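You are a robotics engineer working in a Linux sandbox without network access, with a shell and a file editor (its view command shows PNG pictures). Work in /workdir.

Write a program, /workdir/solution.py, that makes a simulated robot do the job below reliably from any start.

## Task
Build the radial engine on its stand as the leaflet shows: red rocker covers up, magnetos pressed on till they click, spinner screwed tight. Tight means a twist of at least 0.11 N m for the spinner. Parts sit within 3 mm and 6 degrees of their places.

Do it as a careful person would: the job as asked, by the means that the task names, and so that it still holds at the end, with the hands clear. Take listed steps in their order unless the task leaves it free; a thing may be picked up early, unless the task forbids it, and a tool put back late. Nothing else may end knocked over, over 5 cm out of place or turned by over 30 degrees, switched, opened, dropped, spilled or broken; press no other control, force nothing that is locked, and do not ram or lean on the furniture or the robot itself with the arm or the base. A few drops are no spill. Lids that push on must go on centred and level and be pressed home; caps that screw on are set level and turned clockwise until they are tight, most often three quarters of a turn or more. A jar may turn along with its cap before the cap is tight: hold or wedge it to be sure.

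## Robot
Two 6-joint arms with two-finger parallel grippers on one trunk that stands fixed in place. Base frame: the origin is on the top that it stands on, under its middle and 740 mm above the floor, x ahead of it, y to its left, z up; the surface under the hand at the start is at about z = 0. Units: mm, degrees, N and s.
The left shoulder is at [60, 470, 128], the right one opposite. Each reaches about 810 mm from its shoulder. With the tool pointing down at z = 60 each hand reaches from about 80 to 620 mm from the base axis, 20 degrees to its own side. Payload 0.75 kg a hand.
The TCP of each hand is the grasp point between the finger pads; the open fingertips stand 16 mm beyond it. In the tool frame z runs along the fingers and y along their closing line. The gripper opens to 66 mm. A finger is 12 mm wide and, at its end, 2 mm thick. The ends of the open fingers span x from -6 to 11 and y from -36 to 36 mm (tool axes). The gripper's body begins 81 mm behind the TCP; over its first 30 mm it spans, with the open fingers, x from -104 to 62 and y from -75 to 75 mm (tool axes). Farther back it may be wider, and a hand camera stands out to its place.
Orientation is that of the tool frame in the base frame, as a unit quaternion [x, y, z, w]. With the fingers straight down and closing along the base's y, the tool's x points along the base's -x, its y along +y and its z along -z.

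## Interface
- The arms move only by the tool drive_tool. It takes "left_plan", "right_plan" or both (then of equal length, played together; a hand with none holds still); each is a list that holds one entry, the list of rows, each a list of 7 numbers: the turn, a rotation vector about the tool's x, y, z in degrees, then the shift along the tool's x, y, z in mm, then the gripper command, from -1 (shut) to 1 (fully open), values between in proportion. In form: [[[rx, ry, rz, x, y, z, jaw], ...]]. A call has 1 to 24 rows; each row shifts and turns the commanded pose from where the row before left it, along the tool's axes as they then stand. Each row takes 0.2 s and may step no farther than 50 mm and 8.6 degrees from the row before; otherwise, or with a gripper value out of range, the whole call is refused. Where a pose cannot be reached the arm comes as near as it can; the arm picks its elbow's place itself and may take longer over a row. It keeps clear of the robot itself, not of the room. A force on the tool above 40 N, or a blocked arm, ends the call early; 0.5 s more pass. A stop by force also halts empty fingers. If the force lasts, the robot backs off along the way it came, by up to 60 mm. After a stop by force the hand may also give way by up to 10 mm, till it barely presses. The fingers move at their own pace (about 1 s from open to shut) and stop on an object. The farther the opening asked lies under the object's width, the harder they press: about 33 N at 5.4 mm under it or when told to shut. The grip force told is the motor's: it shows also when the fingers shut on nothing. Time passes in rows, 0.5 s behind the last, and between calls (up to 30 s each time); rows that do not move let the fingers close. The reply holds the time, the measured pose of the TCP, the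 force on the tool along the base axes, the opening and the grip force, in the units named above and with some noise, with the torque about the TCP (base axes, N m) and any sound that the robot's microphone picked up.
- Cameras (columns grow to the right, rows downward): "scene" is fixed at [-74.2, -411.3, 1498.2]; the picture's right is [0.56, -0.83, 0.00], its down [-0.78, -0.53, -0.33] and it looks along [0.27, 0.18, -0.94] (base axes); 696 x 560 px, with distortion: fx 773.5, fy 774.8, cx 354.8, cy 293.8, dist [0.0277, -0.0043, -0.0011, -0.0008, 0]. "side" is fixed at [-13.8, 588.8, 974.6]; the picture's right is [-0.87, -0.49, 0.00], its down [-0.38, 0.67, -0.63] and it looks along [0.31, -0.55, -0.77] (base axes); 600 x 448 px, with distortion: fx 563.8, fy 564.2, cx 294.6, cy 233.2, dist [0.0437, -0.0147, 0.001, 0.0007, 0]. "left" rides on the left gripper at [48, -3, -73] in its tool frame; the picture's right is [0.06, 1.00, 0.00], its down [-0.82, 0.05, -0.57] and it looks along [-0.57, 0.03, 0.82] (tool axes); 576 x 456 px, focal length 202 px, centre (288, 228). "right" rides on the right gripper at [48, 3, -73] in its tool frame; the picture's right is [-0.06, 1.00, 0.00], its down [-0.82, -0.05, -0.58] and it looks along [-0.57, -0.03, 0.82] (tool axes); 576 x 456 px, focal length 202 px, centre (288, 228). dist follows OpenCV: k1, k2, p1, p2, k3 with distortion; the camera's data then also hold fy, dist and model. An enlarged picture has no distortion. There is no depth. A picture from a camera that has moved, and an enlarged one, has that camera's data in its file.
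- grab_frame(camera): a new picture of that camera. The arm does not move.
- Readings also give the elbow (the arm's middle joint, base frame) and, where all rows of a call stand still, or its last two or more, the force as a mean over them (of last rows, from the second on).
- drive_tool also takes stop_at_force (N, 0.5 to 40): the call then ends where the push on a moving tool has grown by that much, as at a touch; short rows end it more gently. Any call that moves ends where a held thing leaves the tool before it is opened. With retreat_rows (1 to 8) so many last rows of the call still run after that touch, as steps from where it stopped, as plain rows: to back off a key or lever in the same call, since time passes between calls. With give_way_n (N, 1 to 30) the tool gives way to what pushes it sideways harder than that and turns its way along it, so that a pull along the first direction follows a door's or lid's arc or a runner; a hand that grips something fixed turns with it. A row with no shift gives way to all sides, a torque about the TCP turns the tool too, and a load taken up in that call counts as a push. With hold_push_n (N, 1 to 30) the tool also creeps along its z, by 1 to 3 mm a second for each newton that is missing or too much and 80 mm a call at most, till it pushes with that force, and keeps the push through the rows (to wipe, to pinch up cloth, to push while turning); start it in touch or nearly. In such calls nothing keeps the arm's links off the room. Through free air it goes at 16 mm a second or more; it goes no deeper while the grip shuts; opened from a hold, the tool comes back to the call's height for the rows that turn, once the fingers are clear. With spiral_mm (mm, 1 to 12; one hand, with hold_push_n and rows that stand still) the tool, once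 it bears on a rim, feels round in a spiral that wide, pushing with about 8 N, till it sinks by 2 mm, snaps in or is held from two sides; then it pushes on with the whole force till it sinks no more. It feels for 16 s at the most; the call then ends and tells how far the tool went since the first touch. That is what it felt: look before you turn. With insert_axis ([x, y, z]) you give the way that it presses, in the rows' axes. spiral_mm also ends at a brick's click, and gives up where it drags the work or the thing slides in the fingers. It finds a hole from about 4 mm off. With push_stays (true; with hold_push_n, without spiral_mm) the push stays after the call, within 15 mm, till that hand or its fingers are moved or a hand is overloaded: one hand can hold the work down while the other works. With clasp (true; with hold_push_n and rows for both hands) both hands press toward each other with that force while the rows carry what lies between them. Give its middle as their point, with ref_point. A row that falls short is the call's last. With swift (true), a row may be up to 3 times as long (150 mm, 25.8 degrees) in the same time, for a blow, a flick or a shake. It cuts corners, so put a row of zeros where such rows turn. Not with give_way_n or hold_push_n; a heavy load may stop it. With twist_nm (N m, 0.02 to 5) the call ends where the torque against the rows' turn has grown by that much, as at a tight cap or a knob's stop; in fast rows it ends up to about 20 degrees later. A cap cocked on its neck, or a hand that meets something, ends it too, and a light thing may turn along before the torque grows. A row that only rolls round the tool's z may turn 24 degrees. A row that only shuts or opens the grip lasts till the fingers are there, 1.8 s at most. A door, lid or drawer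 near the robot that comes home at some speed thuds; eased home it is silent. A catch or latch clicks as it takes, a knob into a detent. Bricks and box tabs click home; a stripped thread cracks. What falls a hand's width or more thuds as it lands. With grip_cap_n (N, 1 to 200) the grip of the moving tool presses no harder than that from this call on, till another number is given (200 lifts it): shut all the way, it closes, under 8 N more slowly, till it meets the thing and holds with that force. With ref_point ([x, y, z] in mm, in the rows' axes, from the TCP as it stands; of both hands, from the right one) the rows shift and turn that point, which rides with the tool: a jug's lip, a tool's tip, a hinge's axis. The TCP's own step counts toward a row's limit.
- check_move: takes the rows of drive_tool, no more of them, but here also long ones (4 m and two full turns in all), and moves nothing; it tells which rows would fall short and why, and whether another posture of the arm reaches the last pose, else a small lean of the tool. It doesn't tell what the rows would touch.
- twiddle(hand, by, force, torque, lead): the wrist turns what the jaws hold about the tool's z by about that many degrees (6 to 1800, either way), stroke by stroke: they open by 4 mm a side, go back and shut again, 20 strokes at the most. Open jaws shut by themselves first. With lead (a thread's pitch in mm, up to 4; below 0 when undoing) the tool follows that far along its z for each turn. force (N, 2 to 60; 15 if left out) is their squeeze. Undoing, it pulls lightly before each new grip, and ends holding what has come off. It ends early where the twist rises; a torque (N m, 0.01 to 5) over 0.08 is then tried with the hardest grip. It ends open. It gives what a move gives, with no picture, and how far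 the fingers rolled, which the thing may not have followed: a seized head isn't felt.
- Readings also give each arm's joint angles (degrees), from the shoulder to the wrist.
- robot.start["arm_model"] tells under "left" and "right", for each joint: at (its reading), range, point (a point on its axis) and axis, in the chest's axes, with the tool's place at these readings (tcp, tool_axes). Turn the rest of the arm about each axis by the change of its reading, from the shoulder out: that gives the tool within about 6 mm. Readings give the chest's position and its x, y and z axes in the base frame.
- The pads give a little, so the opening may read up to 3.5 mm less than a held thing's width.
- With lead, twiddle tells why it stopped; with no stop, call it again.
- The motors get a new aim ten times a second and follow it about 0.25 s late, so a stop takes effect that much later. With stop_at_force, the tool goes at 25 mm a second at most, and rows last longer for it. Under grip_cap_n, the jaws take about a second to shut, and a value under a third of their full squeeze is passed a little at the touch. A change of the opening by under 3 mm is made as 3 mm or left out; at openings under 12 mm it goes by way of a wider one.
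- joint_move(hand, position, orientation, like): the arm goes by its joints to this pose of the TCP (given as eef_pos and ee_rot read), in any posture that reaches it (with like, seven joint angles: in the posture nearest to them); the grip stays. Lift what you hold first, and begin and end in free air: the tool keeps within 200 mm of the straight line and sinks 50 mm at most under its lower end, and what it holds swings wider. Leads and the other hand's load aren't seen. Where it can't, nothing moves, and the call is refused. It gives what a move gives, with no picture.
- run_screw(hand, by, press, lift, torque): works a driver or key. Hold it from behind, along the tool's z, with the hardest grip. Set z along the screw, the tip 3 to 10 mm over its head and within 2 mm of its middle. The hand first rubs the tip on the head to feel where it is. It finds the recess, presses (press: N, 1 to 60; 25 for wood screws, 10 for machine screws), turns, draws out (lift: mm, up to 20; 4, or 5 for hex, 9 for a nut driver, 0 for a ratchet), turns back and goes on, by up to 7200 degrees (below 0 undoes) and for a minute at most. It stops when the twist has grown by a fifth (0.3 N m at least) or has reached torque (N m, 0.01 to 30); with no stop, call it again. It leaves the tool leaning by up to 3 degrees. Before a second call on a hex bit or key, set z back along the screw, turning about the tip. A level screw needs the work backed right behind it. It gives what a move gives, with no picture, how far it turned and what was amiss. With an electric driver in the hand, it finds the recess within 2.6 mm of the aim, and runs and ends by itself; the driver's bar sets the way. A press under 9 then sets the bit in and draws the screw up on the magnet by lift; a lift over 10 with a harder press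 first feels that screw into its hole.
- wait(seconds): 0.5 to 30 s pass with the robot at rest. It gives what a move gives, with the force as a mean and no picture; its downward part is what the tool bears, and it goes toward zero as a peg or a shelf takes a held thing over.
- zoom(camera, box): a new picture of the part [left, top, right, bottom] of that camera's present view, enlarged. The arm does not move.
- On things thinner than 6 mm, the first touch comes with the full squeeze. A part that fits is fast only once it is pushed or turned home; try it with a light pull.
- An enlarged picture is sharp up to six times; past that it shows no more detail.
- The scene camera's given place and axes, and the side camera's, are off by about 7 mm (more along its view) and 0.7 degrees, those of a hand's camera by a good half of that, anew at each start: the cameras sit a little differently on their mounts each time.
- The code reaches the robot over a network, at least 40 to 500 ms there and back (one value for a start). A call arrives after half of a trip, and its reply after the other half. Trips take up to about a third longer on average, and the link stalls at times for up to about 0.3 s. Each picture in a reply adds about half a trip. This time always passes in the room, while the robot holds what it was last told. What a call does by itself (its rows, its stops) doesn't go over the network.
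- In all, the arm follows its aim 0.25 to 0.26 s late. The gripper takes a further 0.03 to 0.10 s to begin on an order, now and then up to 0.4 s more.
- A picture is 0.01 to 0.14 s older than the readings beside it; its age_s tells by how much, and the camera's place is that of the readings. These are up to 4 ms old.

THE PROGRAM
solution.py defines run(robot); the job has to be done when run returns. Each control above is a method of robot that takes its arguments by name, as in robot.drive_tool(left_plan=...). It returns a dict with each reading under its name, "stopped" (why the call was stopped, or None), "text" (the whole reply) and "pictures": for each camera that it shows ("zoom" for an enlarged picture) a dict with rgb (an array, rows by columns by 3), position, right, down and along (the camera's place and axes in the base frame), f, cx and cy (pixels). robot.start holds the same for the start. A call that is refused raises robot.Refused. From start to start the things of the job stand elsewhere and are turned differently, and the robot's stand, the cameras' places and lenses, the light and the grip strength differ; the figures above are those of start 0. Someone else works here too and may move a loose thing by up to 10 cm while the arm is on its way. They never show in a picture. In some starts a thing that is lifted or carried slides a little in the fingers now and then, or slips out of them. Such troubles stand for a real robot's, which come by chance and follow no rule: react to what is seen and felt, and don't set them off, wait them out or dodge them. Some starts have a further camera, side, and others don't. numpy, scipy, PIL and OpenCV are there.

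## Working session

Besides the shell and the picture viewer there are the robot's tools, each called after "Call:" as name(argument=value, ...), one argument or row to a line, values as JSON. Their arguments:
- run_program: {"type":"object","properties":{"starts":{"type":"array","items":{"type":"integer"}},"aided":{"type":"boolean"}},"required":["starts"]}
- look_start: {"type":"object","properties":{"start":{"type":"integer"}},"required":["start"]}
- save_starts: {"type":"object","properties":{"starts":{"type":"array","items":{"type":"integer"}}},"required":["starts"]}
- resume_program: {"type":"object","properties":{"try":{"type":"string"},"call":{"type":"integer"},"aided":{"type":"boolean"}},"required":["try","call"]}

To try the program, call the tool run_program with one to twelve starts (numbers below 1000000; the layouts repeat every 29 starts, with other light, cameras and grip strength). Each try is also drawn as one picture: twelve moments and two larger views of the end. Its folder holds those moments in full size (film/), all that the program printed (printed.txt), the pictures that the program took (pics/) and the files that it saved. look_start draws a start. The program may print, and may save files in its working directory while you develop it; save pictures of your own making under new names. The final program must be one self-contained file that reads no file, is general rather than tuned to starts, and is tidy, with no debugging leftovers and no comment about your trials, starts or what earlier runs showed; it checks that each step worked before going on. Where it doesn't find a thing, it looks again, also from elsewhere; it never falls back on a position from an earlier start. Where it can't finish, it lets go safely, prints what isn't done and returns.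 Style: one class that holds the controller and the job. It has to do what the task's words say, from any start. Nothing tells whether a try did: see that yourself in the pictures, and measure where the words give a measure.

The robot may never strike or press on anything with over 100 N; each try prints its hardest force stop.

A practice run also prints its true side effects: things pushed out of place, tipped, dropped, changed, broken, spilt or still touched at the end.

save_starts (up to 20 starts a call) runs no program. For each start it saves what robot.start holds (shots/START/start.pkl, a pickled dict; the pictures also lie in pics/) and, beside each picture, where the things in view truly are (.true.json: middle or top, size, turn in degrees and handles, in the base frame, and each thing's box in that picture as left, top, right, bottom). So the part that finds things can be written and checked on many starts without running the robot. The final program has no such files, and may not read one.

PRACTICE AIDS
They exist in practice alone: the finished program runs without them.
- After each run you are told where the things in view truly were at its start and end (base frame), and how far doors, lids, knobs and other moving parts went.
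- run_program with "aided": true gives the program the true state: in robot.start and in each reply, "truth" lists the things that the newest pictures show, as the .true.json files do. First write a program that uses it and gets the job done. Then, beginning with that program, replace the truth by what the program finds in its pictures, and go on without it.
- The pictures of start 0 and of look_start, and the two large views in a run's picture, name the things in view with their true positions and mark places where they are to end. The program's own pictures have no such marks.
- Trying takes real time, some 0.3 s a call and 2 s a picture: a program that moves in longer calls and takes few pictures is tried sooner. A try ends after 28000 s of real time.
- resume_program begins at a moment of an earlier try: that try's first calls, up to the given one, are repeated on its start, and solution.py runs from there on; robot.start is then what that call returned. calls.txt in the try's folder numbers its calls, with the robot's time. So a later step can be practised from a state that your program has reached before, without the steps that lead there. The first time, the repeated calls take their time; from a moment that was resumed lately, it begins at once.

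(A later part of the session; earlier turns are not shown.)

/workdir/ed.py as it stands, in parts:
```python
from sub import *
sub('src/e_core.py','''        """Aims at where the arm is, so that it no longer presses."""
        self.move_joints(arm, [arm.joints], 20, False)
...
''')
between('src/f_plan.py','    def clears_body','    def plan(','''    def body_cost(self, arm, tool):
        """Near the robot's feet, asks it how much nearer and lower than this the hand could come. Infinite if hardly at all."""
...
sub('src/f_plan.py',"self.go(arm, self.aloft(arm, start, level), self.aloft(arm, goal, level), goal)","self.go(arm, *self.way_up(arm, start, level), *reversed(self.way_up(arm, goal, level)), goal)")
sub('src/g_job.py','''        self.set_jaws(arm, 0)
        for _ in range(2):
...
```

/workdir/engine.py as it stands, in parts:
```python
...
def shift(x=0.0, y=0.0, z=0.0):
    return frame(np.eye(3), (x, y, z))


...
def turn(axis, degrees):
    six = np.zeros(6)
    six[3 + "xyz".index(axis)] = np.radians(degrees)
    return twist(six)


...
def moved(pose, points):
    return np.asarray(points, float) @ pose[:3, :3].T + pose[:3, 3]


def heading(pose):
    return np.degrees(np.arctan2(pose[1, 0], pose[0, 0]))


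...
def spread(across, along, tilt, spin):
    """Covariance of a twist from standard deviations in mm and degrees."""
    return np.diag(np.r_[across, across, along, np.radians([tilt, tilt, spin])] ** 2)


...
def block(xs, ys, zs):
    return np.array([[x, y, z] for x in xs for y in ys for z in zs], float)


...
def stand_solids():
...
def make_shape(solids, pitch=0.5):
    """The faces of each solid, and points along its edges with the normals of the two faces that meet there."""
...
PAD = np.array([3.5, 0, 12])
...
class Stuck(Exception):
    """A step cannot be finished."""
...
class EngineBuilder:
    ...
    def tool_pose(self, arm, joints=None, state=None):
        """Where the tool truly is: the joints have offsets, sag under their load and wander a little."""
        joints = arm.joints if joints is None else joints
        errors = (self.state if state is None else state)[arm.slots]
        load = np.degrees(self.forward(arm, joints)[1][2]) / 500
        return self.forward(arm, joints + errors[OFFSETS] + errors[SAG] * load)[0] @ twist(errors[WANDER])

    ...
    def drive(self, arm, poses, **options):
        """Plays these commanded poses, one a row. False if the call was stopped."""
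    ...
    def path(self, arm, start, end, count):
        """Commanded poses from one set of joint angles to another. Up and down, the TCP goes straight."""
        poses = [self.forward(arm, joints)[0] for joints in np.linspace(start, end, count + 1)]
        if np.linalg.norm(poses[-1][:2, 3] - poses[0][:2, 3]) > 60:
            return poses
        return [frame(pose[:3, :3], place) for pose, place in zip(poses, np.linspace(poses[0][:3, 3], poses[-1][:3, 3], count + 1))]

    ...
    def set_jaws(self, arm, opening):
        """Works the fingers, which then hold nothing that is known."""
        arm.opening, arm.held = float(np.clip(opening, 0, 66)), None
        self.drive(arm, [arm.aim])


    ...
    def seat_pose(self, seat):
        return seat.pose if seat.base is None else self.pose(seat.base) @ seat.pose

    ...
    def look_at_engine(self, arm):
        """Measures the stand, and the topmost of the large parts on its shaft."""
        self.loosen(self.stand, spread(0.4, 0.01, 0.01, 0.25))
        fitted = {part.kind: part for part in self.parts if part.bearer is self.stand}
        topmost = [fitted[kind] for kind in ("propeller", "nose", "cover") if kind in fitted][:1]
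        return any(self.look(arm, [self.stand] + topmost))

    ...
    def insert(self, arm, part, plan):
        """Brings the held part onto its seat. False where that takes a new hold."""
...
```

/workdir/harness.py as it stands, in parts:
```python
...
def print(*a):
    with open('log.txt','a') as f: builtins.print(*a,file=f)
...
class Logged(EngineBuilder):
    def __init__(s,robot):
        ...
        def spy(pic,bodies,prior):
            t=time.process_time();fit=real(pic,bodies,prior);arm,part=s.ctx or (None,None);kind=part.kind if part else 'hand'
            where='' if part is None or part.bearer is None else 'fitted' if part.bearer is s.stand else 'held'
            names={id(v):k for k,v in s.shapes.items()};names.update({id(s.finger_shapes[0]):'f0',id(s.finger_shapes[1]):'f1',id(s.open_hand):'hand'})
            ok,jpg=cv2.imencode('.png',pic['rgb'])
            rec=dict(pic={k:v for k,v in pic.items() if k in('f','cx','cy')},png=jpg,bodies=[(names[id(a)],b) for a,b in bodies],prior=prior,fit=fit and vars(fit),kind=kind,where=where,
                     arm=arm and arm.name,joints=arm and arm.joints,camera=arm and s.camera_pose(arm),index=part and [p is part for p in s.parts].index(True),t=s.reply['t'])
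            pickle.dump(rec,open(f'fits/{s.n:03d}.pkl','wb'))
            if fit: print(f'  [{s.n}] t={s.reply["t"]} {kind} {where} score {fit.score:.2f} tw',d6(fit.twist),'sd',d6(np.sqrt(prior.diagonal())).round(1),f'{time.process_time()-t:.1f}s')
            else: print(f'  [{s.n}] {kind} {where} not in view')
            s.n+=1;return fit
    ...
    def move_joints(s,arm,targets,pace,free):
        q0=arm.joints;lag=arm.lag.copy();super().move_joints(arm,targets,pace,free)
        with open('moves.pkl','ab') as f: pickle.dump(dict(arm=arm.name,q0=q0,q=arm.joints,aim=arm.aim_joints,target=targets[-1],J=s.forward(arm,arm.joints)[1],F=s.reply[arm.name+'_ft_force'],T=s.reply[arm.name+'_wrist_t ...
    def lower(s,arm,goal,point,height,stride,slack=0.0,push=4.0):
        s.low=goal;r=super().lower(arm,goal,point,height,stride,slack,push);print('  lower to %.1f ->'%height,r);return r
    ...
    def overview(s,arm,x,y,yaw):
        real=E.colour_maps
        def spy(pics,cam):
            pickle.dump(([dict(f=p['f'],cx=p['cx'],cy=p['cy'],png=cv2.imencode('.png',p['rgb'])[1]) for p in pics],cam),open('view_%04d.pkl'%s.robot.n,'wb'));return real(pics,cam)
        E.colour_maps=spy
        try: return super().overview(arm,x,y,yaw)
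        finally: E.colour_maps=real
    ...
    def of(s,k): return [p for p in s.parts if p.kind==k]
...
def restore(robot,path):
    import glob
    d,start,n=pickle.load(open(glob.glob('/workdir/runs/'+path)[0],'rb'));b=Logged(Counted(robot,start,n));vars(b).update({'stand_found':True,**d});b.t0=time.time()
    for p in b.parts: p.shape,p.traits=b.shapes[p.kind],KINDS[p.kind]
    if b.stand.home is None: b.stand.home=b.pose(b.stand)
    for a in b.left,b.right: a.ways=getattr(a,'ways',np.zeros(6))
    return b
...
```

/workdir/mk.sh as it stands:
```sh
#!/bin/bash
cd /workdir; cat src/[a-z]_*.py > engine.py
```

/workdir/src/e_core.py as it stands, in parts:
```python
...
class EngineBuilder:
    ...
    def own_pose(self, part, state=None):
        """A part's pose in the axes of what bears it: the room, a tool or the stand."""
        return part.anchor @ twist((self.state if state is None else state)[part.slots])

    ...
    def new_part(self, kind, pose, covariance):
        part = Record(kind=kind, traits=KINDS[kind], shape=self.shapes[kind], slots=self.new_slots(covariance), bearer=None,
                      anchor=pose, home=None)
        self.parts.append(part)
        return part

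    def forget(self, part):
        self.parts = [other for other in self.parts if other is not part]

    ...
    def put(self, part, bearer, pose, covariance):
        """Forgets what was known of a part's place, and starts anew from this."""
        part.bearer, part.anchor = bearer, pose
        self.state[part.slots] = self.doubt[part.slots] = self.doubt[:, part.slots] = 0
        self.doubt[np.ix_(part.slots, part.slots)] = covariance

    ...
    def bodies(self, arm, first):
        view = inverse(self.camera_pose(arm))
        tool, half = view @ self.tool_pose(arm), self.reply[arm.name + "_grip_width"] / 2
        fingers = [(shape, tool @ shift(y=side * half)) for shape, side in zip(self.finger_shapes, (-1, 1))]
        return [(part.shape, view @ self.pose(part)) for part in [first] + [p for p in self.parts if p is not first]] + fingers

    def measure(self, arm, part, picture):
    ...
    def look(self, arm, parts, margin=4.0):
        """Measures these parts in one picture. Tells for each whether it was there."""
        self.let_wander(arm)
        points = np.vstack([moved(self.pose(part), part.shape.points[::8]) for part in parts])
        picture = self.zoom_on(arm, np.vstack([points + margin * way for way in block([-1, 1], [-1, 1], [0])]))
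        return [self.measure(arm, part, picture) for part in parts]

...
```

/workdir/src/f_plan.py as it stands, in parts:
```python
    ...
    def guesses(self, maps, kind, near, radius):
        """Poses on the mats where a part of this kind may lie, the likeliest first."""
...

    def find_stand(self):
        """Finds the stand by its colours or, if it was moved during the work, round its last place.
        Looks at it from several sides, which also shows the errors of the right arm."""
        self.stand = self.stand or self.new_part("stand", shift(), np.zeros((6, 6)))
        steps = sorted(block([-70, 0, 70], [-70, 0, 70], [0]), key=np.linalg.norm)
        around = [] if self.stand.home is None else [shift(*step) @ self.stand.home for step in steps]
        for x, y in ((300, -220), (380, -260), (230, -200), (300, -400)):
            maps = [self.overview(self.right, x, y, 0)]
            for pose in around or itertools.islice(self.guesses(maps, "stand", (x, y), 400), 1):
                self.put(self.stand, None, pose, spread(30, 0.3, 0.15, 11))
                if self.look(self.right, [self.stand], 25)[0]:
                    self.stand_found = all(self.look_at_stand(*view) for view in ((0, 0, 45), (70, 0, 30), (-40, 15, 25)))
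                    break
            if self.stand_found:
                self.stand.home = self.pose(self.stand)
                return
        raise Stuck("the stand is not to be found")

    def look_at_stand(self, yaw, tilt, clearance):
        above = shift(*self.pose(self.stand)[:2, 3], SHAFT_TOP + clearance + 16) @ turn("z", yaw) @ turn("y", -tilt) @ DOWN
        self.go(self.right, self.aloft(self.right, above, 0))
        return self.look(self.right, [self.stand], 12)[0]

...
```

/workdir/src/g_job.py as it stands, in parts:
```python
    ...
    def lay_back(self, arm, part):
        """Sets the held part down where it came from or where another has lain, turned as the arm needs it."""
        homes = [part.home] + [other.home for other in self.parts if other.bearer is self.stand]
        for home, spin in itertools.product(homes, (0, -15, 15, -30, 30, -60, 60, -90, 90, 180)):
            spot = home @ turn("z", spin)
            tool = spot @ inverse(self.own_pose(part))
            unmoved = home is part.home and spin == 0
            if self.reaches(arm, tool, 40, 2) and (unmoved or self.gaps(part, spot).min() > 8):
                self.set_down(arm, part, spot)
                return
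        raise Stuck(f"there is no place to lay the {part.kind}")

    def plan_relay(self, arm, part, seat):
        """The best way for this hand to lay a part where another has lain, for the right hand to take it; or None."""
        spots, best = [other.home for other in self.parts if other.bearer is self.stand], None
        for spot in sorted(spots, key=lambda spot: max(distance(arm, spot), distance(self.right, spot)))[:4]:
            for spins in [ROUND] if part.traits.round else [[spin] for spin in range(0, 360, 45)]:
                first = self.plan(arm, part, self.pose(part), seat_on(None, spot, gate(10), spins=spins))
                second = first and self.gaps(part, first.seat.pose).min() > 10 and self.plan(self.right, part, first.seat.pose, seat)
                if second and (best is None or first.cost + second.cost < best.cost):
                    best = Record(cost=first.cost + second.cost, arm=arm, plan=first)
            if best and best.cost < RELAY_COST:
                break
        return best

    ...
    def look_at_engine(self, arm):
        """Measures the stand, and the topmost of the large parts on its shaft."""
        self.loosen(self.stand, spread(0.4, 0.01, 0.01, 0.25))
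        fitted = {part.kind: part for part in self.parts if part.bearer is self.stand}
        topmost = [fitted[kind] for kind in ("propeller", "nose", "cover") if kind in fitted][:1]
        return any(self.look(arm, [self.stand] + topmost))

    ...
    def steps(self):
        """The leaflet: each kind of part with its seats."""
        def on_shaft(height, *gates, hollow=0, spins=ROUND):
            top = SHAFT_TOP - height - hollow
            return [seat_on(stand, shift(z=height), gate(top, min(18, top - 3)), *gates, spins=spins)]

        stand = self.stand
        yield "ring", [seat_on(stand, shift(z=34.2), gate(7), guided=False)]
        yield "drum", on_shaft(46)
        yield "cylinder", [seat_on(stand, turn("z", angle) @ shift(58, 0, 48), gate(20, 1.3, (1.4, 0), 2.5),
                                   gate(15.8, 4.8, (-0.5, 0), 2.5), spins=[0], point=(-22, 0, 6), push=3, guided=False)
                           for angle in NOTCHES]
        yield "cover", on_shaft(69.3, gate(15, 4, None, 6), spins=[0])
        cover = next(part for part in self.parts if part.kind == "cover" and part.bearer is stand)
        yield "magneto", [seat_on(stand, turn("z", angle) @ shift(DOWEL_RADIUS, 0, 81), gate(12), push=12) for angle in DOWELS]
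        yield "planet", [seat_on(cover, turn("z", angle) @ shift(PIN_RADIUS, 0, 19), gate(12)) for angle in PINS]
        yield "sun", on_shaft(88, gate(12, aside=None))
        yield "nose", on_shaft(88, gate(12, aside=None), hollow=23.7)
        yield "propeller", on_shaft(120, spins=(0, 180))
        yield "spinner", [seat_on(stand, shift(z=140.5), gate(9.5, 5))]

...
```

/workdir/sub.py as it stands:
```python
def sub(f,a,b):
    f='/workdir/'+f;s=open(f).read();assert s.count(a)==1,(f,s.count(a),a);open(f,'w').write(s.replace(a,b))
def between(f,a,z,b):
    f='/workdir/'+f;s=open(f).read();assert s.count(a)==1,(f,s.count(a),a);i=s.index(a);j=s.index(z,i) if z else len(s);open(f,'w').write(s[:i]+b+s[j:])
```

```bash
cd /workdir; grep -v '^   s' runs/037_start49/log.txt | grep "stand\|STEP\|cover fitted" | head -90 | cut -c1-140
```

```text
STEP 14 planet
  [290] t=890.7 stand  score 0.00 tw [-0.11 -0.84 -0.1  -0.08  0.01 -0.03] sd [0.7 0.7 0.4 0.1 0.1 0.3] 0.4s
  [291] t=890.7 stand  score 0.01 tw [-3.31 11.29 -0.24 -0.13  0.16  2.15] sd [6.  6.  0.5 0.3 0.3 6. ] 0.4s
  [292] t=890.7 cover fitted score -0.00 tw [-0.13  0.39  0.13  0.09  0.03 -0.29] sd [0.7 0.7 0.5 0.1 0.1 0.3] 0.2s
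  [293] t=890.7 cover fitted score 0.03 tw [-3.28  1.34 -5.82 -2.7  -0.59  0.5 ] sd [2.1 2.1 4.  5.  5.  5. ] 0.2s
!! Trying again: the stand is not where it was.
STEP 14 planet
  [296] t=917.6 stand  score 0.10 tw [-60.08  57.09   0.04  -0.14   0.05   3.33] sd [30.  30.   0.6  0.2  0.2 11. ] 0.4s
  [297] t=917.6 stand  score 0.07 tw [-60.04  56.56  -0.34   0.08   0.36   4.66] sd [30.6 30.6  0.7  0.4  0.4 12.5] 0.4s
  [298] t=917.6 stand  score 0.07 tw [20.44 39.27  0.22 -0.04 -0.01  8.71] sd [30.  30.   0.6  0.2  0.2 11. ] 0.5s
  [299] t=917.6 stand  score 0.08 tw [20.23 43.36  0.69  0.24 -0.12  9.1 ] sd [30.6 30.6  0.7  0.4  0.4 12.5] 0.4s
  [300] t=917.6 stand  score 0.04 tw [-52.04  36.27  -0.15   0.13  -0.01   1.86] sd [30.  30.   0.6  0.2  0.2 11. ] 0.5s
  [301] t=917.6 stand  score 0.03 tw [-53.2   39.86  -0.06  -0.    -0.22   0.98] sd [30.6 30.6  0.7  0.4  0.4 12.5] 0.5s
  [302] t=917.6 stand  score 0.11 tw [ 9.27 58.86 -0.42  0.09  0.18 -4.95] sd [30.  30.   0.6  0.2  0.2 11. ] 0.5s
  [303] t=917.6 stand  score 0.12 tw [ 8.06 60.19 -0.47 -0.04  0.19 -4.04] sd [30.6 30.6  0.7  0.4  0.4 12.5] 0.5s
  [304] t=925.4 stand  score 0.19 tw [-0.83  0.89 -0.14 -0.09 -0.16  0.12] sd [0.8 0.8 0.5 0.2 0.2 0.2] 0.4s
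  [305] t=925.4 stand  score 0.19 tw [-0.82  0.87 -0.22 -0.11 -0.19  0.8 ] sd [6.  6.  0.6 0.3 0.3 6. ] 0.4s
  [306] t=929.5 stand  score 0.21 tw [-0.77  0.91  0.06  0.08 -0.01  0.19] sd [0.7 0.7 0.5 0.1 0.1 0.2] 0.3s
  [307] t=929.5 stand  score 0.21 tw [-0.8   0.84 -0.04  0.05 -0.02  0.77] sd [6.  6.  0.6 0.3 0.3 6. ] 0.3s
  [308] t=934.3 stand  score 0.21 tw [-0.26 -0.19 -0.23 -0.11 -0.09 -0.03] sd [0.6 0.6 0.5 0.1 0.1 0.1] 0.4s
  [309] t=934.3 stand  score 0.22 tw [-0.25 -0.22 -0.24 -0.13 -0.11 -0.02] sd [6.  6.  0.6 0.3 0.3 6. ] 0.3s
  [316] t=957.0 stand  score 0.21 tw [ 0.39 -0.12 -0.53  0.05  0.03  0.55] sd [0.7 0.7 0.5 0.1 0.1 0.3] 0.4s
  [317] t=957.0 stand  score 0.22 tw [ 0.28 -0.07 -0.56  0.11  0.13  0.62] sd [6.  6.  0.5 0.3 0.3 6. ] 0.4s
  [318] t=957.0 cover fitted score 0.29 tw [-0.03  0.16  0.64 -0.04 -0.04  0.19] sd [0.2 0.2 0.5 0.1 0.1 0.1] 0.2s
  [319] t=957.0 cover fitted score 0.29 tw [-0.03  0.15  1.02  0.05 -0.16  0.48] sd [2. 2. 4. 5. 5. 5.] 0.2s
  [322] t=961.4 stand  score 0.21 tw [-0.39  0.17 -0.18  0.05 -0.01 -0.02] sd [0.6 0.6 0.4 0.1 0.1 0.3] 0.5s
  [323] t=961.4 stand  score 0.21 tw [-0.41  0.2  -0.11  0.08  0.02 -0.  ] sd [6.  6.  0.5 0.3 0.3 6. ] 0.4s
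  [324] t=961.4 cover fitted score 0.28 tw [ 0.06 -0.05  0.48 -0.01 -0.03  0.16] sd [0.2 0.2 0.4 0.1 0.1 0.1] 0.2s
  [325] t=961.4 cover fitted score 0.30 tw [ 0.16 -0.11  0.9   0.08 -0.36  0.34] sd [2. 2. 4. 5. 5. 5.] 0.2s
  [326] t=980.6 stand  score 0.25 tw [ 0.36 -0.29 -0.05 -0.04  0.02 -0.08] sd [0.5 0.5 0.3 0.1 0.1 0.3] 0.4s
  [327] t=980.6 stand  score 0.25 tw [ 0.4  -0.37 -0.16 -0.09 -0.03 -0.1 ] sd [6.  6.  0.4 0.3 0.3 6. ] 0.4s
  [328] t=980.6 cover fitted score 0.29 tw [ 0.38  0.14  0.09 -0.04  0.02 -0.17] sd [0.2 0.2 0.3 0.1 0.1 0.1] 0.2s
  [329] t=980.6 cover fitted score 0.28 tw [ 0.44  0.25  0.13 -0.04 -0.06 -0.56] sd [2. 2. 4. 5. 5. 5.] 0.2s
STEP 15 sun
  [338] t=1003.8 stand  score -0.01 tw [-0.1  -0.16 -0.02  0.08 -0.11 -0.14] sd [0.8 0.7 0.5 0.1 0.1 0.3] 0.4s
  [339] t=1003.8 stand  score 0.03 tw [ 5.25 -6.06  0.4   0.04 -0.05  9.6 ] sd [6.  6.  0.5 0.3 0.3 6. ] 0.3s
  [340] t=1003.8 cover fitted score 0.02 tw [ 1.42 -0.5   0.46 -0.02 -0.06  0.32] sd [0.7 0.7 0.6 0.1 0.1 0.3] 0.2s
  [341] t=1003.8 cover fitted score 0.02 tw [ 3.37 -0.8   4.75  1.18 -2.47 -4.33] sd [2.1 2.1 4.  5.  5.  5. ] 0.2s
!! Trying again: the stand is not where it was.
STEP 15 sun
  [344] t=1030.1 stand  score 0.09 tw [-23.22  12.97  -0.54  -0.06  -0.    -0.92] sd [30.  30.   0.6  0.2  0.2 11. ] 0.6s
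  [345] t=1030.1 stand  score 0.08 tw [-24.7   14.07  -0.37   0.21   0.6    0.3 ] sd [30.6 30.6  0.7  0.4  0.4 12.5] 0.5s
  [346] t=1030.1 stand  score 0.06 tw [-27.05 -11.11  -0.12  -0.11  -0.02  -4.43] sd [30.  30.   0.6  0.2  0.2 11. ] 0.6s
  [347] t=1030.1 stand  score 0.07 tw [-27.04 -11.23  -0.31  -0.19  -0.05  -4.18] sd [30.6 30.6  0.7  0.4  0.4 12.5] 0.6s
  [348] t=1030.1 stand  score 0.02 tw [19.72 17.19 -0.17  0.   -0.01 -4.45] sd [30.  30.   0.6  0.2  0.2 11. ] 0.6s
  [349] t=1030.1 stand  score 0.05 tw [19.2  17.35 -0.62 -0.26  0.35 -6.37] sd [30.6 30.6  0.7  0.4  0.4 12.5] 0.5s
  [350] t=1030.1 stand  score 0.04 tw [ 3.03  0.68 -0.72 -0.03 -0.12 -5.61] sd [30.  30.   0.6  0.2  0.2 11. ] 0.5s
  [351] t=1030.1 stand  score -0.04 tw [ 6.18 -6.57 -0.95 -0.03  0.02 -6.14] sd [30.6 30.6  0.7  0.4  0.4 12.5] 0.5s
  [352] t=1030.1 stand  score 0.02 tw [50.85 68.09 -0.04  0.01  0.12 -2.73] sd [30.  30.   0.7  0.2  0.2 11. ] 0.6s
  [353] t=1030.1 stand  score 0.01 tw [51.35 68.52  0.27  0.22  0.13 -3.28] sd [30.6 30.6  0.7  0.4  0.4 12.5] 0.6s
  [354] t=1030.1 stand  score 0.00 tw [-26.24  -2.61  -0.2    0.14  -0.04   5.29] sd [30.  30.   0.6  0.2  0.2 11. ] 0.6s
  [355] t=1030.1 stand  score 0.01 tw [-34.22 -21.96  -0.12  -0.09  -0.27   8.27] sd [30.6 30.6  0.7  0.4  0.4 12.5] 0.5s
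  [356] t=1030.1 stand  score 0.07 tw [ 13.04  13.72  -0.03  -0.11   0.12 -10.04] sd [30.  30.   0.6  0.2  0.2 11. ] 0.6s
  [357] t=1030.1 stand  score 0.07 tw [ 12.94  13.7   -0.13  -0.04   0.28 -10.22] sd [30.6 30.6  0.7  0.4  0.4 12.5] 0.5s
  [358] t=1030.1 stand  score 0.03 tw [10.39 -8.03  0.01 -0.12 -0.17  4.31] sd [30.  30.   0.7  0.2  0.2 11. ] 0.5s
  [359] t=1030.1 stand  score 0.02 tw [-60.41 -16.98   0.16  -0.22  -0.01   6.49] sd [30.6 30.6  0.7  0.4  0.4 12.5] 0.5s
  [360] t=1030.1 stand  score 0.14 tw [-63.56  -6.67   0.16  -0.13  -0.01 -13.12] sd [30.  30.   0.7  0.2  0.2 11. ] 0.5s
  [361] t=1030.1 stand  score 0.13 tw [-70.55  -6.35   0.09  -0.13  -0.06  -0.33] sd [30.6 30.6  0.8  0.4  0.4 12.5] 0.5s
  [362] t=1047.4 stand  score -0.01 tw [ 0.94  1.41  0.22  0.03 -0.06 -0.19] sd [1.  0.9 0.6 0.2 0.2 0.3] 0.4s
  [363] t=1047.4 stand  score -0.00 tw [ 1.6  11.05  0.14 -0.05  0.06 -1.02] sd [6.1 6.1 0.6 0.4 0.4 6. ] 0.4s
  [364] t=1051.2 stand  score 0.02 tw [-44.51  11.43   0.22   0.14  -0.06   3.56] sd [30.  30.   0.6  0.2  0.2 11. ] 0.5s
  [365] t=1051.2 stand  score 0.02 tw [-42.53  10.24   0.12  -0.31   0.05   2.5 ] sd [30.6 30.6  0.7  0.4  0.4 12.5] 0.5s
  [366] t=1051.2 stand  score 0.08 tw [-26.21 -10.18   0.07   0.02   0.03  -3.49] sd [30.  30.   0.6  0.2  0.2 11. ] 0.5s
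  [367] t=1051.2 stand  score 0.08 tw [-26.17 -10.17   0.11   0.02   0.02  -3.49] sd [30.6 30.6  0.7  0.4  0.4 12.5] 0.5s
  [368] t=1051.2 stand  score -0.01 tw [-7.35  9.05  0.02 -0.02  0.03  4.81] sd [30.  30.   0.6  0.2  0.2 11. ] 0.5s
  [369] t=1051.2 stand  score 0.04 tw [-2.88  0.05 -0.2   0.4   0.01 -2.93] sd [30.6 30.6  0.7  0.4  0.4 12.5] 0.5s
  [370] t=1051.2 stand  score 0.01 tw [-59.12   4.13  -0.1   -0.08  -0.02   2.84] sd [30.  30.   0.6  0.2  0.2 11. ] 0.5s
  [371] t=1051.2 stand  score 0.01 tw [-57.94   6.13   0.15  -0.05   0.09   3.72] sd [30.6 30.6  0.7  0.4  0.4 12.5] 0.5s
  [372] t=1051.2 stand  score 0.04 tw [-26.9   39.35  -0.33  -0.01  -0.01  11.28] sd [30.  30.   0.6  0.2  0.2 11. ] 0.6s
  [373] t=1051.2 stand  score 0.19 tw [-31.39  56.18   0.31   0.14  -0.06  10.07] sd [30.6 30.6  0.7  0.4  0.4 12.5] 0.5s
  [374] t=1061.2 stand  score 0.12 tw [-0.23  1.41  0.05  0.07 -0.35  1.75] sd [0.8 1.  0.6 0.3 0.3 0.8] 0.4s
  [375] t=1061.2 stand  score 0.10 tw [-0.22  2.46  0.8  -0.05  0.38  0.65] sd [6.1 6.1 0.7 0.4 0.4 6. ] 0.3s
  [376] t=1065.5 stand  score 0.03 tw [-17.68 -32.23   0.25   0.11   0.01   2.12] sd [30.  30.   0.7  0.2  0.2 11. ] 0.6s
  [377] t=1065.5 stand  score 0.02 tw [-17.27 -32.16   0.34   0.23  -0.15   1.97] sd [30.6 30.6  0.7  0.4  0.4 12.5] 0.5s
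  [378] t=1065.5 stand  score 0.11 tw [-26.61 -10.6   -0.    -0.13  -0.06  -3.5 ] sd [30.  30.   0.6  0.2  0.2 11. ] 0.6s
  [379] t=1065.5 stand  score 0.10 tw [-26.65 -10.59  -0.11  -0.16  -0.05  -3.48] sd [30.6 30.6  0.7  0.4  0.4 12.5] 0.5s
  [380] t=1065.5 stand  score 0.04 tw [ -3.51 -22.04  -0.19   0.04  -0.09  -1.2 ] sd [30.  30.   0.7  0.2  0.2 11. ] 0.6s
  [381] t=1065.5 stand  score 0.04 tw [ -3.29 -21.8   -0.21   0.61  -0.26  -1.29] sd [30.6 30.6  0.7  0.4  0.4 12.5] 0.5s
  [382] stand  not in view
  [383] stand  not in view
  [384] t=1065.5 stand  score 0.02 tw [-28.12  62.81  -0.31  -0.06  -0.05   1.99] sd [30.  30.   0.7  0.2  0.2 11. ] 0.6s
  [385] t=1065.5 stand  score 0.00 tw [24.61 69.63  0.65  0.3  -0.1  -9.27] sd [30.6 30.6  0.8  0.4  0.4 12.5] 0.5s
  [386] t=1065.5 stand  score 0.02 tw [-11.91  16.42   0.06   0.1    0.12  -5.74] sd [30.  30.   0.6  0.2  0.2 11. ] 0.6s
  [387] t=1065.5 stand  score 0.03 tw [-11.16  15.54   0.36  -0.26   0.24  -9.6 ] sd [30.6 30.6  0.7  0.4  0.4 12.5] 0.6s
  [388] t=1065.5 stand  score 0.09 tw [42.78 -8.52  0.04 -0.01  0.08 -3.37] sd [30.  30.   0.6  0.2  0.2 11. ] 0.6s
  [389] t=1065.5 stand  score 0.08 tw [42.76 -8.53  0.09  0.    0.09 -3.35] sd [30.6 30.6  0.7  0.4  0.4 12.5] 0.5s
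  [390] t=1065.5 stand  score 0.01 tw [-44.08  70.5   -0.5   -0.15  -0.05   6.36] sd [30.  30.   0.8  0.2  0.2 11. ] 0.7s
  [391] t=1065.5 stand  score 0.00 tw [-42.52  71.44   0.19   0.35  -0.2   -1.9 ] sd [30.6 30.6  0.8  0.4  0.4 12.5] 0.5s
  [392] t=1065.5 stand  score 0.15 tw [-31.77 -38.05   0.05   0.03   0.12  18.94] sd [30.  30.   0.8  0.2  0.2 11. ] 0.5s
  [393] t=1065.5 stand  score 0.14 tw [-32.09 -37.8    0.15   0.14   0.39  18.86] sd [30.6 30.6  0.8  0.4  0.4 12.5] 0.5s
```

```bash
cd /workdir; python - <<'E'
from sub import *
between('src/f_plan.py','    def find_stand','    def look_at_stand','''    def find_stand(self):
        """Finds the stand by its colours or, if it was moved during the work, with all that it bears round its last place.
        Looks at it from several sides, which also shows the errors of the right arm."""
        stand = self.stand = self.stand or self.new_part("stand", shift(), np.zeros((6, 6)))
        stand.shape = make_shape(stand_solids() + [(moved(self.own_pose(part), corners), tone)
                                                   for part in self.fitted() for corners, tone in part.shape.solids])
        steps = sorted(block([-70, 0, 70], [-70, 0, 70], [0]), key=np.linalg.norm)
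        around = [] if stand.home is None else [shift(*step) @ stand.home for step in steps]
        for x, y in ((300, -220), (380, -260), (230, -200), (300, -400)):
            maps = [self.overview(self.right, x, y, 0)]
            for pose in around or itertools.islice(self.guesses(maps, "stand", (x, y), 400), 1):
                self.put(stand, None, pose, spread(30, 0.3, 0.15, 11))
                if self.look(self.right, [stand], 25)[0]:
                    self.stand_found = all(self.look_at_stand(*view) for view in ((0, 0, 45), (70, 0, 30), (-40, 15, 25)))
                    break
            if self.stand_found:
                stand.home, stand.shape = self.pose(stand), self.shapes["stand"]
                return
        raise Stuck("the stand is not to be found")

''')
sub('src/e_core.py','''        return [(part.shape, view @ self.pose(part)) for part in [first] + [p for p in self.parts if p is not first]] + fingers
''','''        others = [part for part in self.parts if part is not first and (self.stand_found or part.bearer is not self.stand)]
        return [(part.shape, view @ self.pose(part)) for part in [first] + others] + fingers
''')
sub('src/e_core.py','''    def forget(self, part):''','''    def fitted(self):
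        return [part for part in self.parts if part.bearer is self.stand]

    def forget(self, part):''')
sub('src/g_job.py','[other.home for other in self.parts if other.bearer is self.stand]\n        for home','[other.home for other in self.fitted()]\n        for home')
sub('src/g_job.py','[other.home for other in self.parts if other.bearer is self.stand], None','[other.home for other in self.fitted()], None')
sub('src/g_job.py','{part.kind: part for part in self.parts if part.bearer is self.stand}','{part.kind: part for part in self.fitted()}')
sub('src/g_job.py','next(part for part in self.parts if part.kind == "cover" and part.bearer is stand)','next(part for part in self.fitted() if part.kind == "cover")')
sub('harness.py','bodies=[(names[id(a)],b) for a,b in bodies]',"bodies=[(names.get(id(a),'stand'),b) for a,b in bodies]")
E
./mk.sh; cat solution.py
```

```text
import sys; sys.path.insert(0,'/workdir')
from harness import *
def run(robot):
    b=restore(robot,'035_start49/cp_13.pkl')
    for aside in ((-60,-60),(80,-30),(-25,25),(-90,0),(40,-70)):
        b.stand.anchor=shift(*aside)@b.stand.anchor@turn('z',4);b.stand.home=b.pose(b.stand);do_steps(b,1)
```

Call:
resume_program(
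  try="035_start49",
  call=749,
)

```text
start 49: the program ran to its end; ended at 1762 s after 569 calls; force stops 0; side effects: none; picture: runs/038_start49/film.png
truly, at the start (base frame, mm): engine stand middle [378.0, -170.0, 75.0], turned -96.0 degrees; exhaust ring middle [256.0, -407.0, 15.0], turned -79.0 degrees; cam drum middle [256.0, -407.0, 20.0], turned -79.0 degrees; engine cylinder middle [197.0, -2.0, 24.0], turned -94.0 degrees; engine cylinder middle [204.0, 92.0, 24.0], turned -94.0 degrees; engine cylinder middle [263.0, -7.0, 24.0], turned -94.0 degrees; engine cylinder middle [270.0, 87.0, 24.0], turned -94.0 degrees; engine cylinder middle [328.0, -12.0, 24.0], turned -94.0 degrees; engine cylinder middle [335.0, 82.0, 24.0], turned -94.0 degrees; engine cylinder middle [394.0, -16.0, 24.0], turned -94.0 degrees; front crankcase middle [399.0, -358.0, 23.0], turned -79.0 degrees; planet gear middle [325.0, -524.0, 14.0], turned -79.0 degrees; planet gear middle [372.0, -515.0, 14.0], turned -79.0 degrees; planet gear middle [419.0, -506.0, 14.0], turned -79.0 degrees; sun gear middle [466.0, -497.0, 19.0], turned -79.0 degrees; nose case middle [413.0, 78.0, 24.0], turned -94.0 degrees
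truly, at the end (base frame, mm): engine stand middle [378.0, -170.0, 75.0], turned -96.0 degrees; exhaust ring middle [378.0, -170.0, 41.0], turned -38.0 degrees; engine cylinder middle [420.0, -128.0, 64.0], turned 45.0 degrees; engine cylinder middle [410.0, -220.0, 64.0], turned -58.0 degrees; engine cylinder middle [372.0, -111.0, 64.0], turned 96.0 degrees; engine cylinder middle [328.0, -139.0, 64.0], turned 148.0 degrees; engine cylinder middle [437.0, -176.0, 64.0], turned -6.0 degrees; engine cylinder middle [359.0, -226.0, 64.0], turned -109.0 degrees; engine cylinder middle [322.0, -190.0, 64.0], turned -161.0 degrees; front crankcase middle [376.0, -170.0, 85.0], turned -97.0 degrees; planet gear middle [396.0, -173.0, 94.0], turned 102.0 degrees; planet gear middle [371.0, -154.0, 94.0], turned 60.0 degrees; planet gear middle [368.0, -185.0, 94.0], turned -13.0 degrees; sun gear middle [378.0, -170.0, 99.0], turned -134.0 degrees; nose case middle [378.0, -170.0, 104.0], turned 37.0 degrees; propeller middle [379.0, -170.0, 128.0], turned 84.0 degrees
Trying again: the stand is not where it was.
Trying again: the stand is not where it was.
Trying again: the stand is not where it was.
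Trying again: the stand is not where it was.
Trying again: the stand is not where it was.
```

```bash
cd /workdir; grep -v '^   s' runs/038_start49/log.txt | grep "stand.*sd \[30\|STEP\|^left\|^wind" | cut -c1-140; grep -v '^   s' runs/038_start49/log.txt | grep -A12 "in hand" | grep "stand.*score\|fitted.*score" | cut -c1-60 | awk 'NR%2==0' | head -50
```

```text
STEP 14 planet
STEP 14 planet
  [296] t=916.7 stand  score 0.30 tw [-62.32  58.28   0.32  -0.03   0.04  -4.37] sd [30.  30.   0.6  0.2  0.2 11. ] 1.2s
  [297] t=916.7 stand  score 0.01 tw [-11.17  35.91  -0.15  -0.2    0.28  -5.  ] sd [30.6 30.6  0.7  0.4  0.4 12.5] 0.9s
left True [ 0.41 -0.2  -1.31 -0.32  0.35 -0.34] [5.5, 5.0, -3.4] 21.8 982.2
STEP 15 sun
STEP 15 sun
  [338] t=1031.9 stand  score 0.02 tw [ 5.04 -1.31 -0.08  0.02 -0.04  3.43] sd [30.  30.   0.6  0.2  0.2 11. ] 1.6s
  [339] t=1031.9 stand  score 0.03 tw [ 6.39 -2.06 -0.02  0.11 -0.28  5.99] sd [30.6 30.6  0.7  0.4  0.4 12.5] 1.5s
  [340] t=1031.9 stand  score 0.27 tw [-26.03  -6.07  -0.89  -0.06  -0.08  -4.26] sd [30.  30.   0.6  0.2  0.2 11. ] 1.5s
  [341] t=1031.9 stand  score 0.27 tw [-25.99  -6.09  -0.94  -0.07  -0.11  -4.25] sd [30.6 30.6  0.7  0.4  0.4 12.5] 1.5s
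left True [ 0.09  0.13 -0.27 -0.13  0.    3.34] [3.9, 4.7, 0.2] 22.7 1112.1
STEP 16 nose
STEP 16 nose
  [384] t=1174.2 stand  score 0.28 tw [23.03 28.35 -0.05  0.11  0.08 -3.98] sd [30.  30.   0.6  0.2  0.2 11. ] 1.6s
  [385] t=1174.2 stand  score 0.28 tw [22.99 28.43 -0.08  0.16  0.11 -3.98] sd [30.6 30.6  0.7  0.4  0.4 12.5] 1.5s
left True [-0.36  0.47 -0.47  0.24 -0.06  0.  ] [3.2, 2.3, -5.9] 64.9 1259.8
STEP 17 propeller
STEP 17 propeller
  [434] t=1370.5 stand  score 0.03 tw [-37.6   -3.12   0.12  -0.05   0.06   9.05] sd [30.  30.   0.6  0.2  0.2 11. ] 1.8s
  [435] t=1370.5 stand  score 0.03 tw [-38.63  -2.72   0.15  -0.14   0.07   8.52] sd [30.6 30.6  0.7  0.4  0.4 12.5] 1.8s
  [436] t=1370.5 stand  score 0.01 tw [23.14 33.17 -0.01 -0.02 -0.   -0.01] sd [30.  30.   0.6  0.2  0.2 11. ] 1.4s
  [437] t=1370.5 stand  score 0.02 tw [ 20.44  31.63  -0.11   0.04  -0.01 -17.13] sd [30.6 30.6  0.7  0.4  0.4 12.5] 1.3s
  [438] t=1370.5 stand  score 0.05 tw [14.1   5.85 -0.09 -0.    0.03 15.81] sd [30.  30.   0.6  0.2  0.2 11. ] 1.2s
  [439] t=1370.5 stand  score 0.04 tw [ 17.94  12.4   -0.02   0.     0.01 -11.89] sd [30.6 30.6  0.7  0.4  0.4 12.5] 1.2s
  [440] t=1370.5 stand  score 0.02 tw [44.31 -5.73 -0.14 -0.05 -0.03 -7.81] sd [30.  30.   0.6  0.2  0.2 11. ] 1.7s
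  [441] t=1370.5 stand  score 0.02 tw [34.59 -4.24 -0.47 -0.25 -0.03 13.53] sd [30.6 30.6  0.7  0.4  0.4 12.5] 1.9s
  [442] t=1370.5 stand  score 0.29 tw [ 1.95 18.71 -0.41 -0.01 -0.03 -4.23] sd [30.  30.   0.6  0.2  0.2 11. ] 1.8s
  [443] t=1370.5 stand  score 0.29 tw [ 1.96 18.71 -0.47 -0.01 -0.04 -4.23] sd [30.6 30.6  0.7  0.4  0.4 12.5] 1.8s
left True [ 0.13 -0.01  0.37 -0.13 -0.15 -0.15] [-4.7, -4.1, -4.2] 36.8 1463.5
STEP 18 spinner
STEP 18 spinner
  [486] t=1512.7 stand  score 0.29 tw [-67.67 -41.23   0.18  -0.01  -0.16  -4.27] sd [30.  30.   0.6  0.2  0.2 11. ] 2.1s
  [487] t=1512.7 stand  score 0.29 tw [-67.56 -41.27   0.15  -0.02  -0.23  -4.27] sd [30.6 30.6  0.7  0.4  0.4 12.5] 1.7s
left True [ 0.3  -0.4   0.58  0.01 -2.14 -0.  ] [0.6, 0.7, -5.6] 37.0 1580.2
wind False [0.06, 0.05, 0.04, 0.05, 0.07, 0.03, 0.04, 0.08, 0.04, 0.04, 0.03, 0.04, 0.04, 0.06] 171.16347251443352
left True [ 0.63 -0.47  0.07 -2.04 -2.83 -0.  ] [2.4, 1.5, -1.8] 37.0 1627.4
wind False [0.09, 0.0, 0.06, 0.03, 0.08, 0.08, 0.06, 0.06, 0.04, 0.03, 0.06, 0.02, 0.05, 0.05] 170.31728452768837
left True [ 0.46 -0.2  -1.03 -1.58 -2.75 -0.  ] [0.1, 0.5, -5.7] 37.4 1674.9
wind False [0.07, 0.02, 0.05, 0.07, 0.03, 0.04, 0.01, 0.04, 0.02, 0.06, 0.06, 0.05, 0.08, 0.01] 171.31126932354172
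left True [ 0.39 -0.19 -1.94 -1.61 -2.29  0.  ] [6.1, 6.2, -1.1] 37.2 1722.6
wind True [0.03, 0.02, -0.24, 0.09, 0.23, 0.26, 0.24] -88.14103626787708
left True [ 0.66 -0.3  -2.1  -2.21  2.72 -0.  ] [4.9, 3.6, 2.6] 37.8 1759.5
  [291] t=890.9 stand  score 0.03 tw [-9.55  5.33 -0.03 -0.0
  [293] t=890.9 cover fitted score 0.03 tw [-1.6   2.86 -2.9
  [297] t=916.7 stand  score 0.01 tw [-11.17  35.91  -0.15  
  [311] t=958.1 stand  score 0.21 tw [-0.15 -0.05 -0.76  0.0
  [313] t=958.1 cover fitted score 0.28 tw [ 0.02  0.16  0.8
  [317] t=962.5 stand  score 0.22 tw [-0.01  0.08 -0.25 -0. 
  [319] t=962.5 cover fitted score 0.29 tw [ 0.16 -0.08  0.7
  [333] t=1005.7 stand  score -0.00 tw [-11.49  11.81  -0.01
  [335] t=1005.7 cover fitted score 0.02 tw [-0.43  0.12 -3.
  [339] t=1031.9 stand  score 0.03 tw [ 6.39 -2.06 -0.02  0.
  [355] t=1079.5 stand  score 0.18 tw [ 1.28 -1.12 -0.36 -0.
  [357] t=1079.5 cover fitted score 0.25 tw [-0.21 -0.07  1.
  [361] t=1083.6 stand  score 0.18 tw [-0.58  1.42 -0.2   0.
  [363] t=1083.6 cover fitted score 0.25 tw [-0.14 -0.1   1.
  [379] t=1139.0 stand  score 0.07 tw [-4.21  0.82 -0.07  0.
  [381] t=1139.0 cover fitted score 0.02 tw [-0.2  -3.32 -5.
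  [398] t=1225.3 stand  score 0.18 tw [ 0.06  0.28 -0.5   0.
  [400] t=1225.3 cover fitted score 0.21 tw [-0.24  0.55  0.
  [404] t=1229.9 stand  score 0.19 tw [ 0.21 -0.04 -0.16  0.
  [406] t=1229.9 cover fitted score 0.22 tw [-0.11  0.51  0.
  [428] t=1344.2 stand  score 0.01 tw [-1.92  0.85 -0.01  0.
  [430] t=1344.2 nose fitted score 0.01 tw [-0.06 -0.36 -0.0
  [434] t=1370.5 stand  score 0.03 tw [-37.6   -3.12   0.12 
  [456] t=1430.0 stand  score 0.28 tw [-0.22 -0.22 -0.43 -0.
  [458] t=1430.0 nose fitted score 0.22 tw [ 0.38 -0.06 -0.4
  [462] t=1434.1 stand  score 0.25 tw [ 0.03  0.07  0.01 -0.
  [464] t=1434.1 nose fitted score 0.24 tw [-0.01  0.07  0.1
  [480] t=1487.7 stand  score -0.02 tw [ 0.57 -0.18  0.06 -0
  [482] t=1487.7 propeller fitted score 0.03 tw [-1.58 -0.65
  [486] t=1512.7 stand  score 0.29 tw [-67.67 -41.23   0.18 
  [501] t=1557.5 stand  score 0.29 tw [ 0.4   0.03 -0.39  0.
  [503] t=1557.5 propeller fitted score 0.45 tw [-0.37  0.26
  [507] t=1561.8 stand  score 0.26 tw [-0.24 -0.11 -0.08  0.
  [509] t=1561.8 propeller fitted score 0.46 tw [-0.34  0.11
```

```bash
cd /workdir; grep -H "^wind True" runs/03[125]*/log.txt | cut -c6-200; grep "checkpoint 18" runs/035_start57/log.txt
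cat > solution.py <<'E'
import sys; sys.path.insert(0,'/workdir')
from harness import *
def run(robot):
    b=restore(robot,'035_start57/cp_18.pkl');arm=b.right;part=b.of('spinner')[0];seat=left=[s for k,ss in b.steps() if k=='spinner' for s in ss][0]
    arm.opening=44;b.move_joints(arm,[np.r_[arm.joints[:5],100]],20,True);b.look_at_engine(arm)
    centre=b.seat_pose(seat)[:3,3]+[0,0,0.5]
    b.lower(arm,shift(*centre)@turn('z',heading(b.tool_pose(arm))+180)@part.traits.holds[0][0],PAD,0,4);b.set_jaws(arm,0);out=[]
    for k in range(36):
        b.drive(arm,[arm.aim@turn('z',-2.5)]);out.append((round(float(arm.joints[5]),1),b.reply['right_wrist_torque'][2]))
    print(out)
E
```

```text
031_start29/log.txt:wind True [0.09, 0.09, 0.26, 0.24, 0.24] -89.8118006831199
031_start30/log.txt:wind True [0.05, 0.07, 0.22, 0.24, 0.25] -89.62105206798961
031_start36/log.txt:wind True [0.03, 0.03, 0.19, 0.21, 0.22] -89.86384511592692
031_start37/log.txt:wind True [0.06, 0.05, 0.07, 0.05, 0.18, 0.22, 0.18, 0.21, 0.26, 0.27] -34.46372646317147
031_start38/log.txt:wind True [0.08, 0.04, 0.1, 0.23, 0.12, 0.24, 0.22, 0.21] -60.50519237254118
031_start46/log.txt:wind True [0.01, 0.01, -0.02, -0.17, 0.17, 0.25, 0.27, 0.21] -68.2397435278817
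031_start51/log.txt:wind True [0.01, 0.06, 0.03, 0.06, 0.08, 0.22, 0.2, 0.23] -17.850323507538857
032_start31/log.txt:wind True [-0.02, 0.0, 0.17, 0.15, 0.18, 0.07, -0.01, -0.08, 0.01, 0.14, 0.1, 0.22, 0.25, 0.19] -66.36889545378718
032_start32/log.txt:wind True [0.02, 0.01, 0.11, 0.14, 0.18, 0.2, 0.23] -85.70106166992696
032_start34/log.txt:wind True [0.08, 0.15, 0.14, 0.21, 0.17, 0.25, 0.28, 0.29] -103.92982047553296
032_start35/log.txt:wind True [0.04, 0.06, 0.16, 0.13, 0.16, 0.18, 0.19, 0.18, 0.27, 0.23, 0.26] -75.37452229568348
032_start39/log.txt:wind True [0.07, 0.07, 0.09, 0.21, 0.33] -68.65670833547424
032_start40/log.txt:wind True [0.02, 0.07, -0.02, -0.2, 0.13, 0.19, 0.25, 0.34] -77.34260360390512
032_start42/log.txt:wind True [0.04, 0.07, 0.12, 0.14, 0.18, 0.17, 0.18, 0.22, 0.26] -79.42863412955859
032_start44/log.txt:wind True [0.04, 0.04, 0.21, 0.21, 0.24] -89.79418737699345
032_start45/log.txt:wind True [0.04, 0.03, -0.14, 0.17, 0.22, 0.27, 0.5] -90.25798296609378
035_start47/log.txt:wind True [0.05, 0.03, 0.05, 0.25, 0.23, 0.32] -89.0844074929113
035_start49/log.txt:wind True [-0.02, 0.01, -0.13, 0.13, 0.13, 0.14, 0.16, 0.24, 0.23, 0.25] -84.01082219358992
035_start50/log.txt:wind True [0.04, 0.04, 0.24, 0.11, 0.17, 0.21, 0.13, 0.09, 0.18, 0.24, 0.25] -74.60006483055764
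035_start52/log.txt:wind True [0.02, 0.06, -0.24, 0.13, 0.22, 0.24, 0.44] -89.24175224627193
035_start54/log.txt:wind True [0.05, 0.01, 0.09, 0.17, 0.12, 0.29, 0.33] -64.19398154085154
035_start55/log.txt:wind True [-0.01, 0.09, 0.17, 0.16, 0.2, 0.35] -86.69198035437054
035_start57/log.txt:wind True [0.07, 0.14, 0.08, 0.09, 0.17, 0.13, 0.14, 0.19, 0.23, 0.22] -98.94208117785973
035_start58/log.txt:wind True [0.03, 0.06, -0.19, 0.21, 0.25, 0.25] -91.01382633718211
035_start59/log.txt:wind True [0.06, 0.08, 0.21, 0.24, 0.25] -89.9083510789965
== checkpoint 18 call 1092 t 1326.4 real 1574
```

Call:
resume_program(
  try="035_start57",
  call=1092,
)

```text
start 57: the program ran to its end; ended at 1378 s after 47 calls; force stops 0; side effects: radial spinner is still touched; picture: runs/039_start57/film.png
truly, at the start (base frame, mm): engine stand middle [344.0, -173.0, 75.0], turned -79.0 degrees; exhaust ring middle [245.0, -371.0, 15.0], turned -87.0 degrees; cam drum middle [245.0, -371.0, 20.0], turned -87.0 degrees; engine cylinder middle [188.0, -23.0, 24.0], turned -72.0 degrees; engine cylinder middle [160.0, 66.0, 24.0], turned -72.0 degrees; engine cylinder middle [251.0, -3.0, 24.0], turned -72.0 degrees; engine cylinder middle [222.0, 86.0, 24.0], turned -72.0 degrees; engine cylinder middle [314.0, 17.0, 24.0], turned -72.0 degrees; engine cylinder middle [285.0, 106.0, 24.0], turned -72.0 degrees; engine cylinder middle [377.0, 37.0, 24.0], turned -72.0 degrees; front crankcase middle [393.0, -342.0, 23.0], turned -87.0 degrees; planet gear middle [297.0, -497.0, 14.0], turned -87.0 degrees; planet gear middle [345.0, -494.0, 14.0], turned -87.0 degrees; planet gear middle [392.0, -492.0, 14.0], turned -87.0 degrees; sun gear middle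 [440.0, -490.0, 19.0], turned -87.0 degrees; nose case middle [359.0, 132.0, 24.0], turned -72.0 degrees
truly, at the end (base frame, mm): engine stand middle [344.0, -173.0, 75.0], turned -79.0 degrees; exhaust ring middle [344.0, -173.0, 41.0], turned 17.0 degrees; cam drum middle [345.0, -172.0, 58.0], turned -165.0 degrees; engine cylinder middle [371.0, -120.0, 64.0], turned 63.0 degrees; engine cylinder middle [320.0, -119.0, 64.0], turned 114.0 degrees; engine cylinder middle [402.0, -161.0, 64.0], turned 12.0 degrees; engine cylinder middle [287.0, -158.0, 64.0], turned 165.0 degrees; engine cylinder middle [390.0, -211.0, 64.0], turned -40.0 degrees; engine cylinder middle [343.0, -232.0, 64.0], turned -91.0 degrees; engine cylinder middle [297.0, -208.0, 64.0], turned -143.0 degrees; front crankcase middle [342.0, -173.0, 85.0], turned -79.0 degrees; planet gear middle [362.0, -169.0, 94.0], turned -87.0 degrees; planet gear middle [333.0, -160.0, 94.0], turned 75.0 degrees; planet gear middle [339.0, -190.0, 94.0], turned 161.0 degrees; sun gear middle [344.0, -173.0, 99.0], turned -131.0 degrees; nose case middle [344.0, -172.0, 104.0], turned 91.0 degrees
[(98.5, -0.23), (96.1, -0.26), (93.1, -0.18), (90.6, -0.17), (87.7, -0.19), (85.0, -0.1), (82.8, -0.12), (79.8, -0.07), (77.6, -0.08), (74.7, -0.03), (72.1, -0.05), (69.8, -0.08), (66.9, -0.02), (64.9, -0.02), (62.2, -0.01), (59.5, -0.04), (57.4, -0.06), (54.8, -0.04), (52.1, 0.0), (49.5, -0.04), (47.3, -0.04), (44.3, -0.05), (42.3, -0.05), (39.8, -0.05), (37.2, -0.03), (34.4, -0.07), (32.3, -0.01), (29.3, -0.04), (27.3, -0.06), (24.8, -0.02), (22.0, -0.03), (19.7, -0.05), (16.9, -0.01), (14.8, -0.1), (12.4, -0.04), (9.6, -0.03)]
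```

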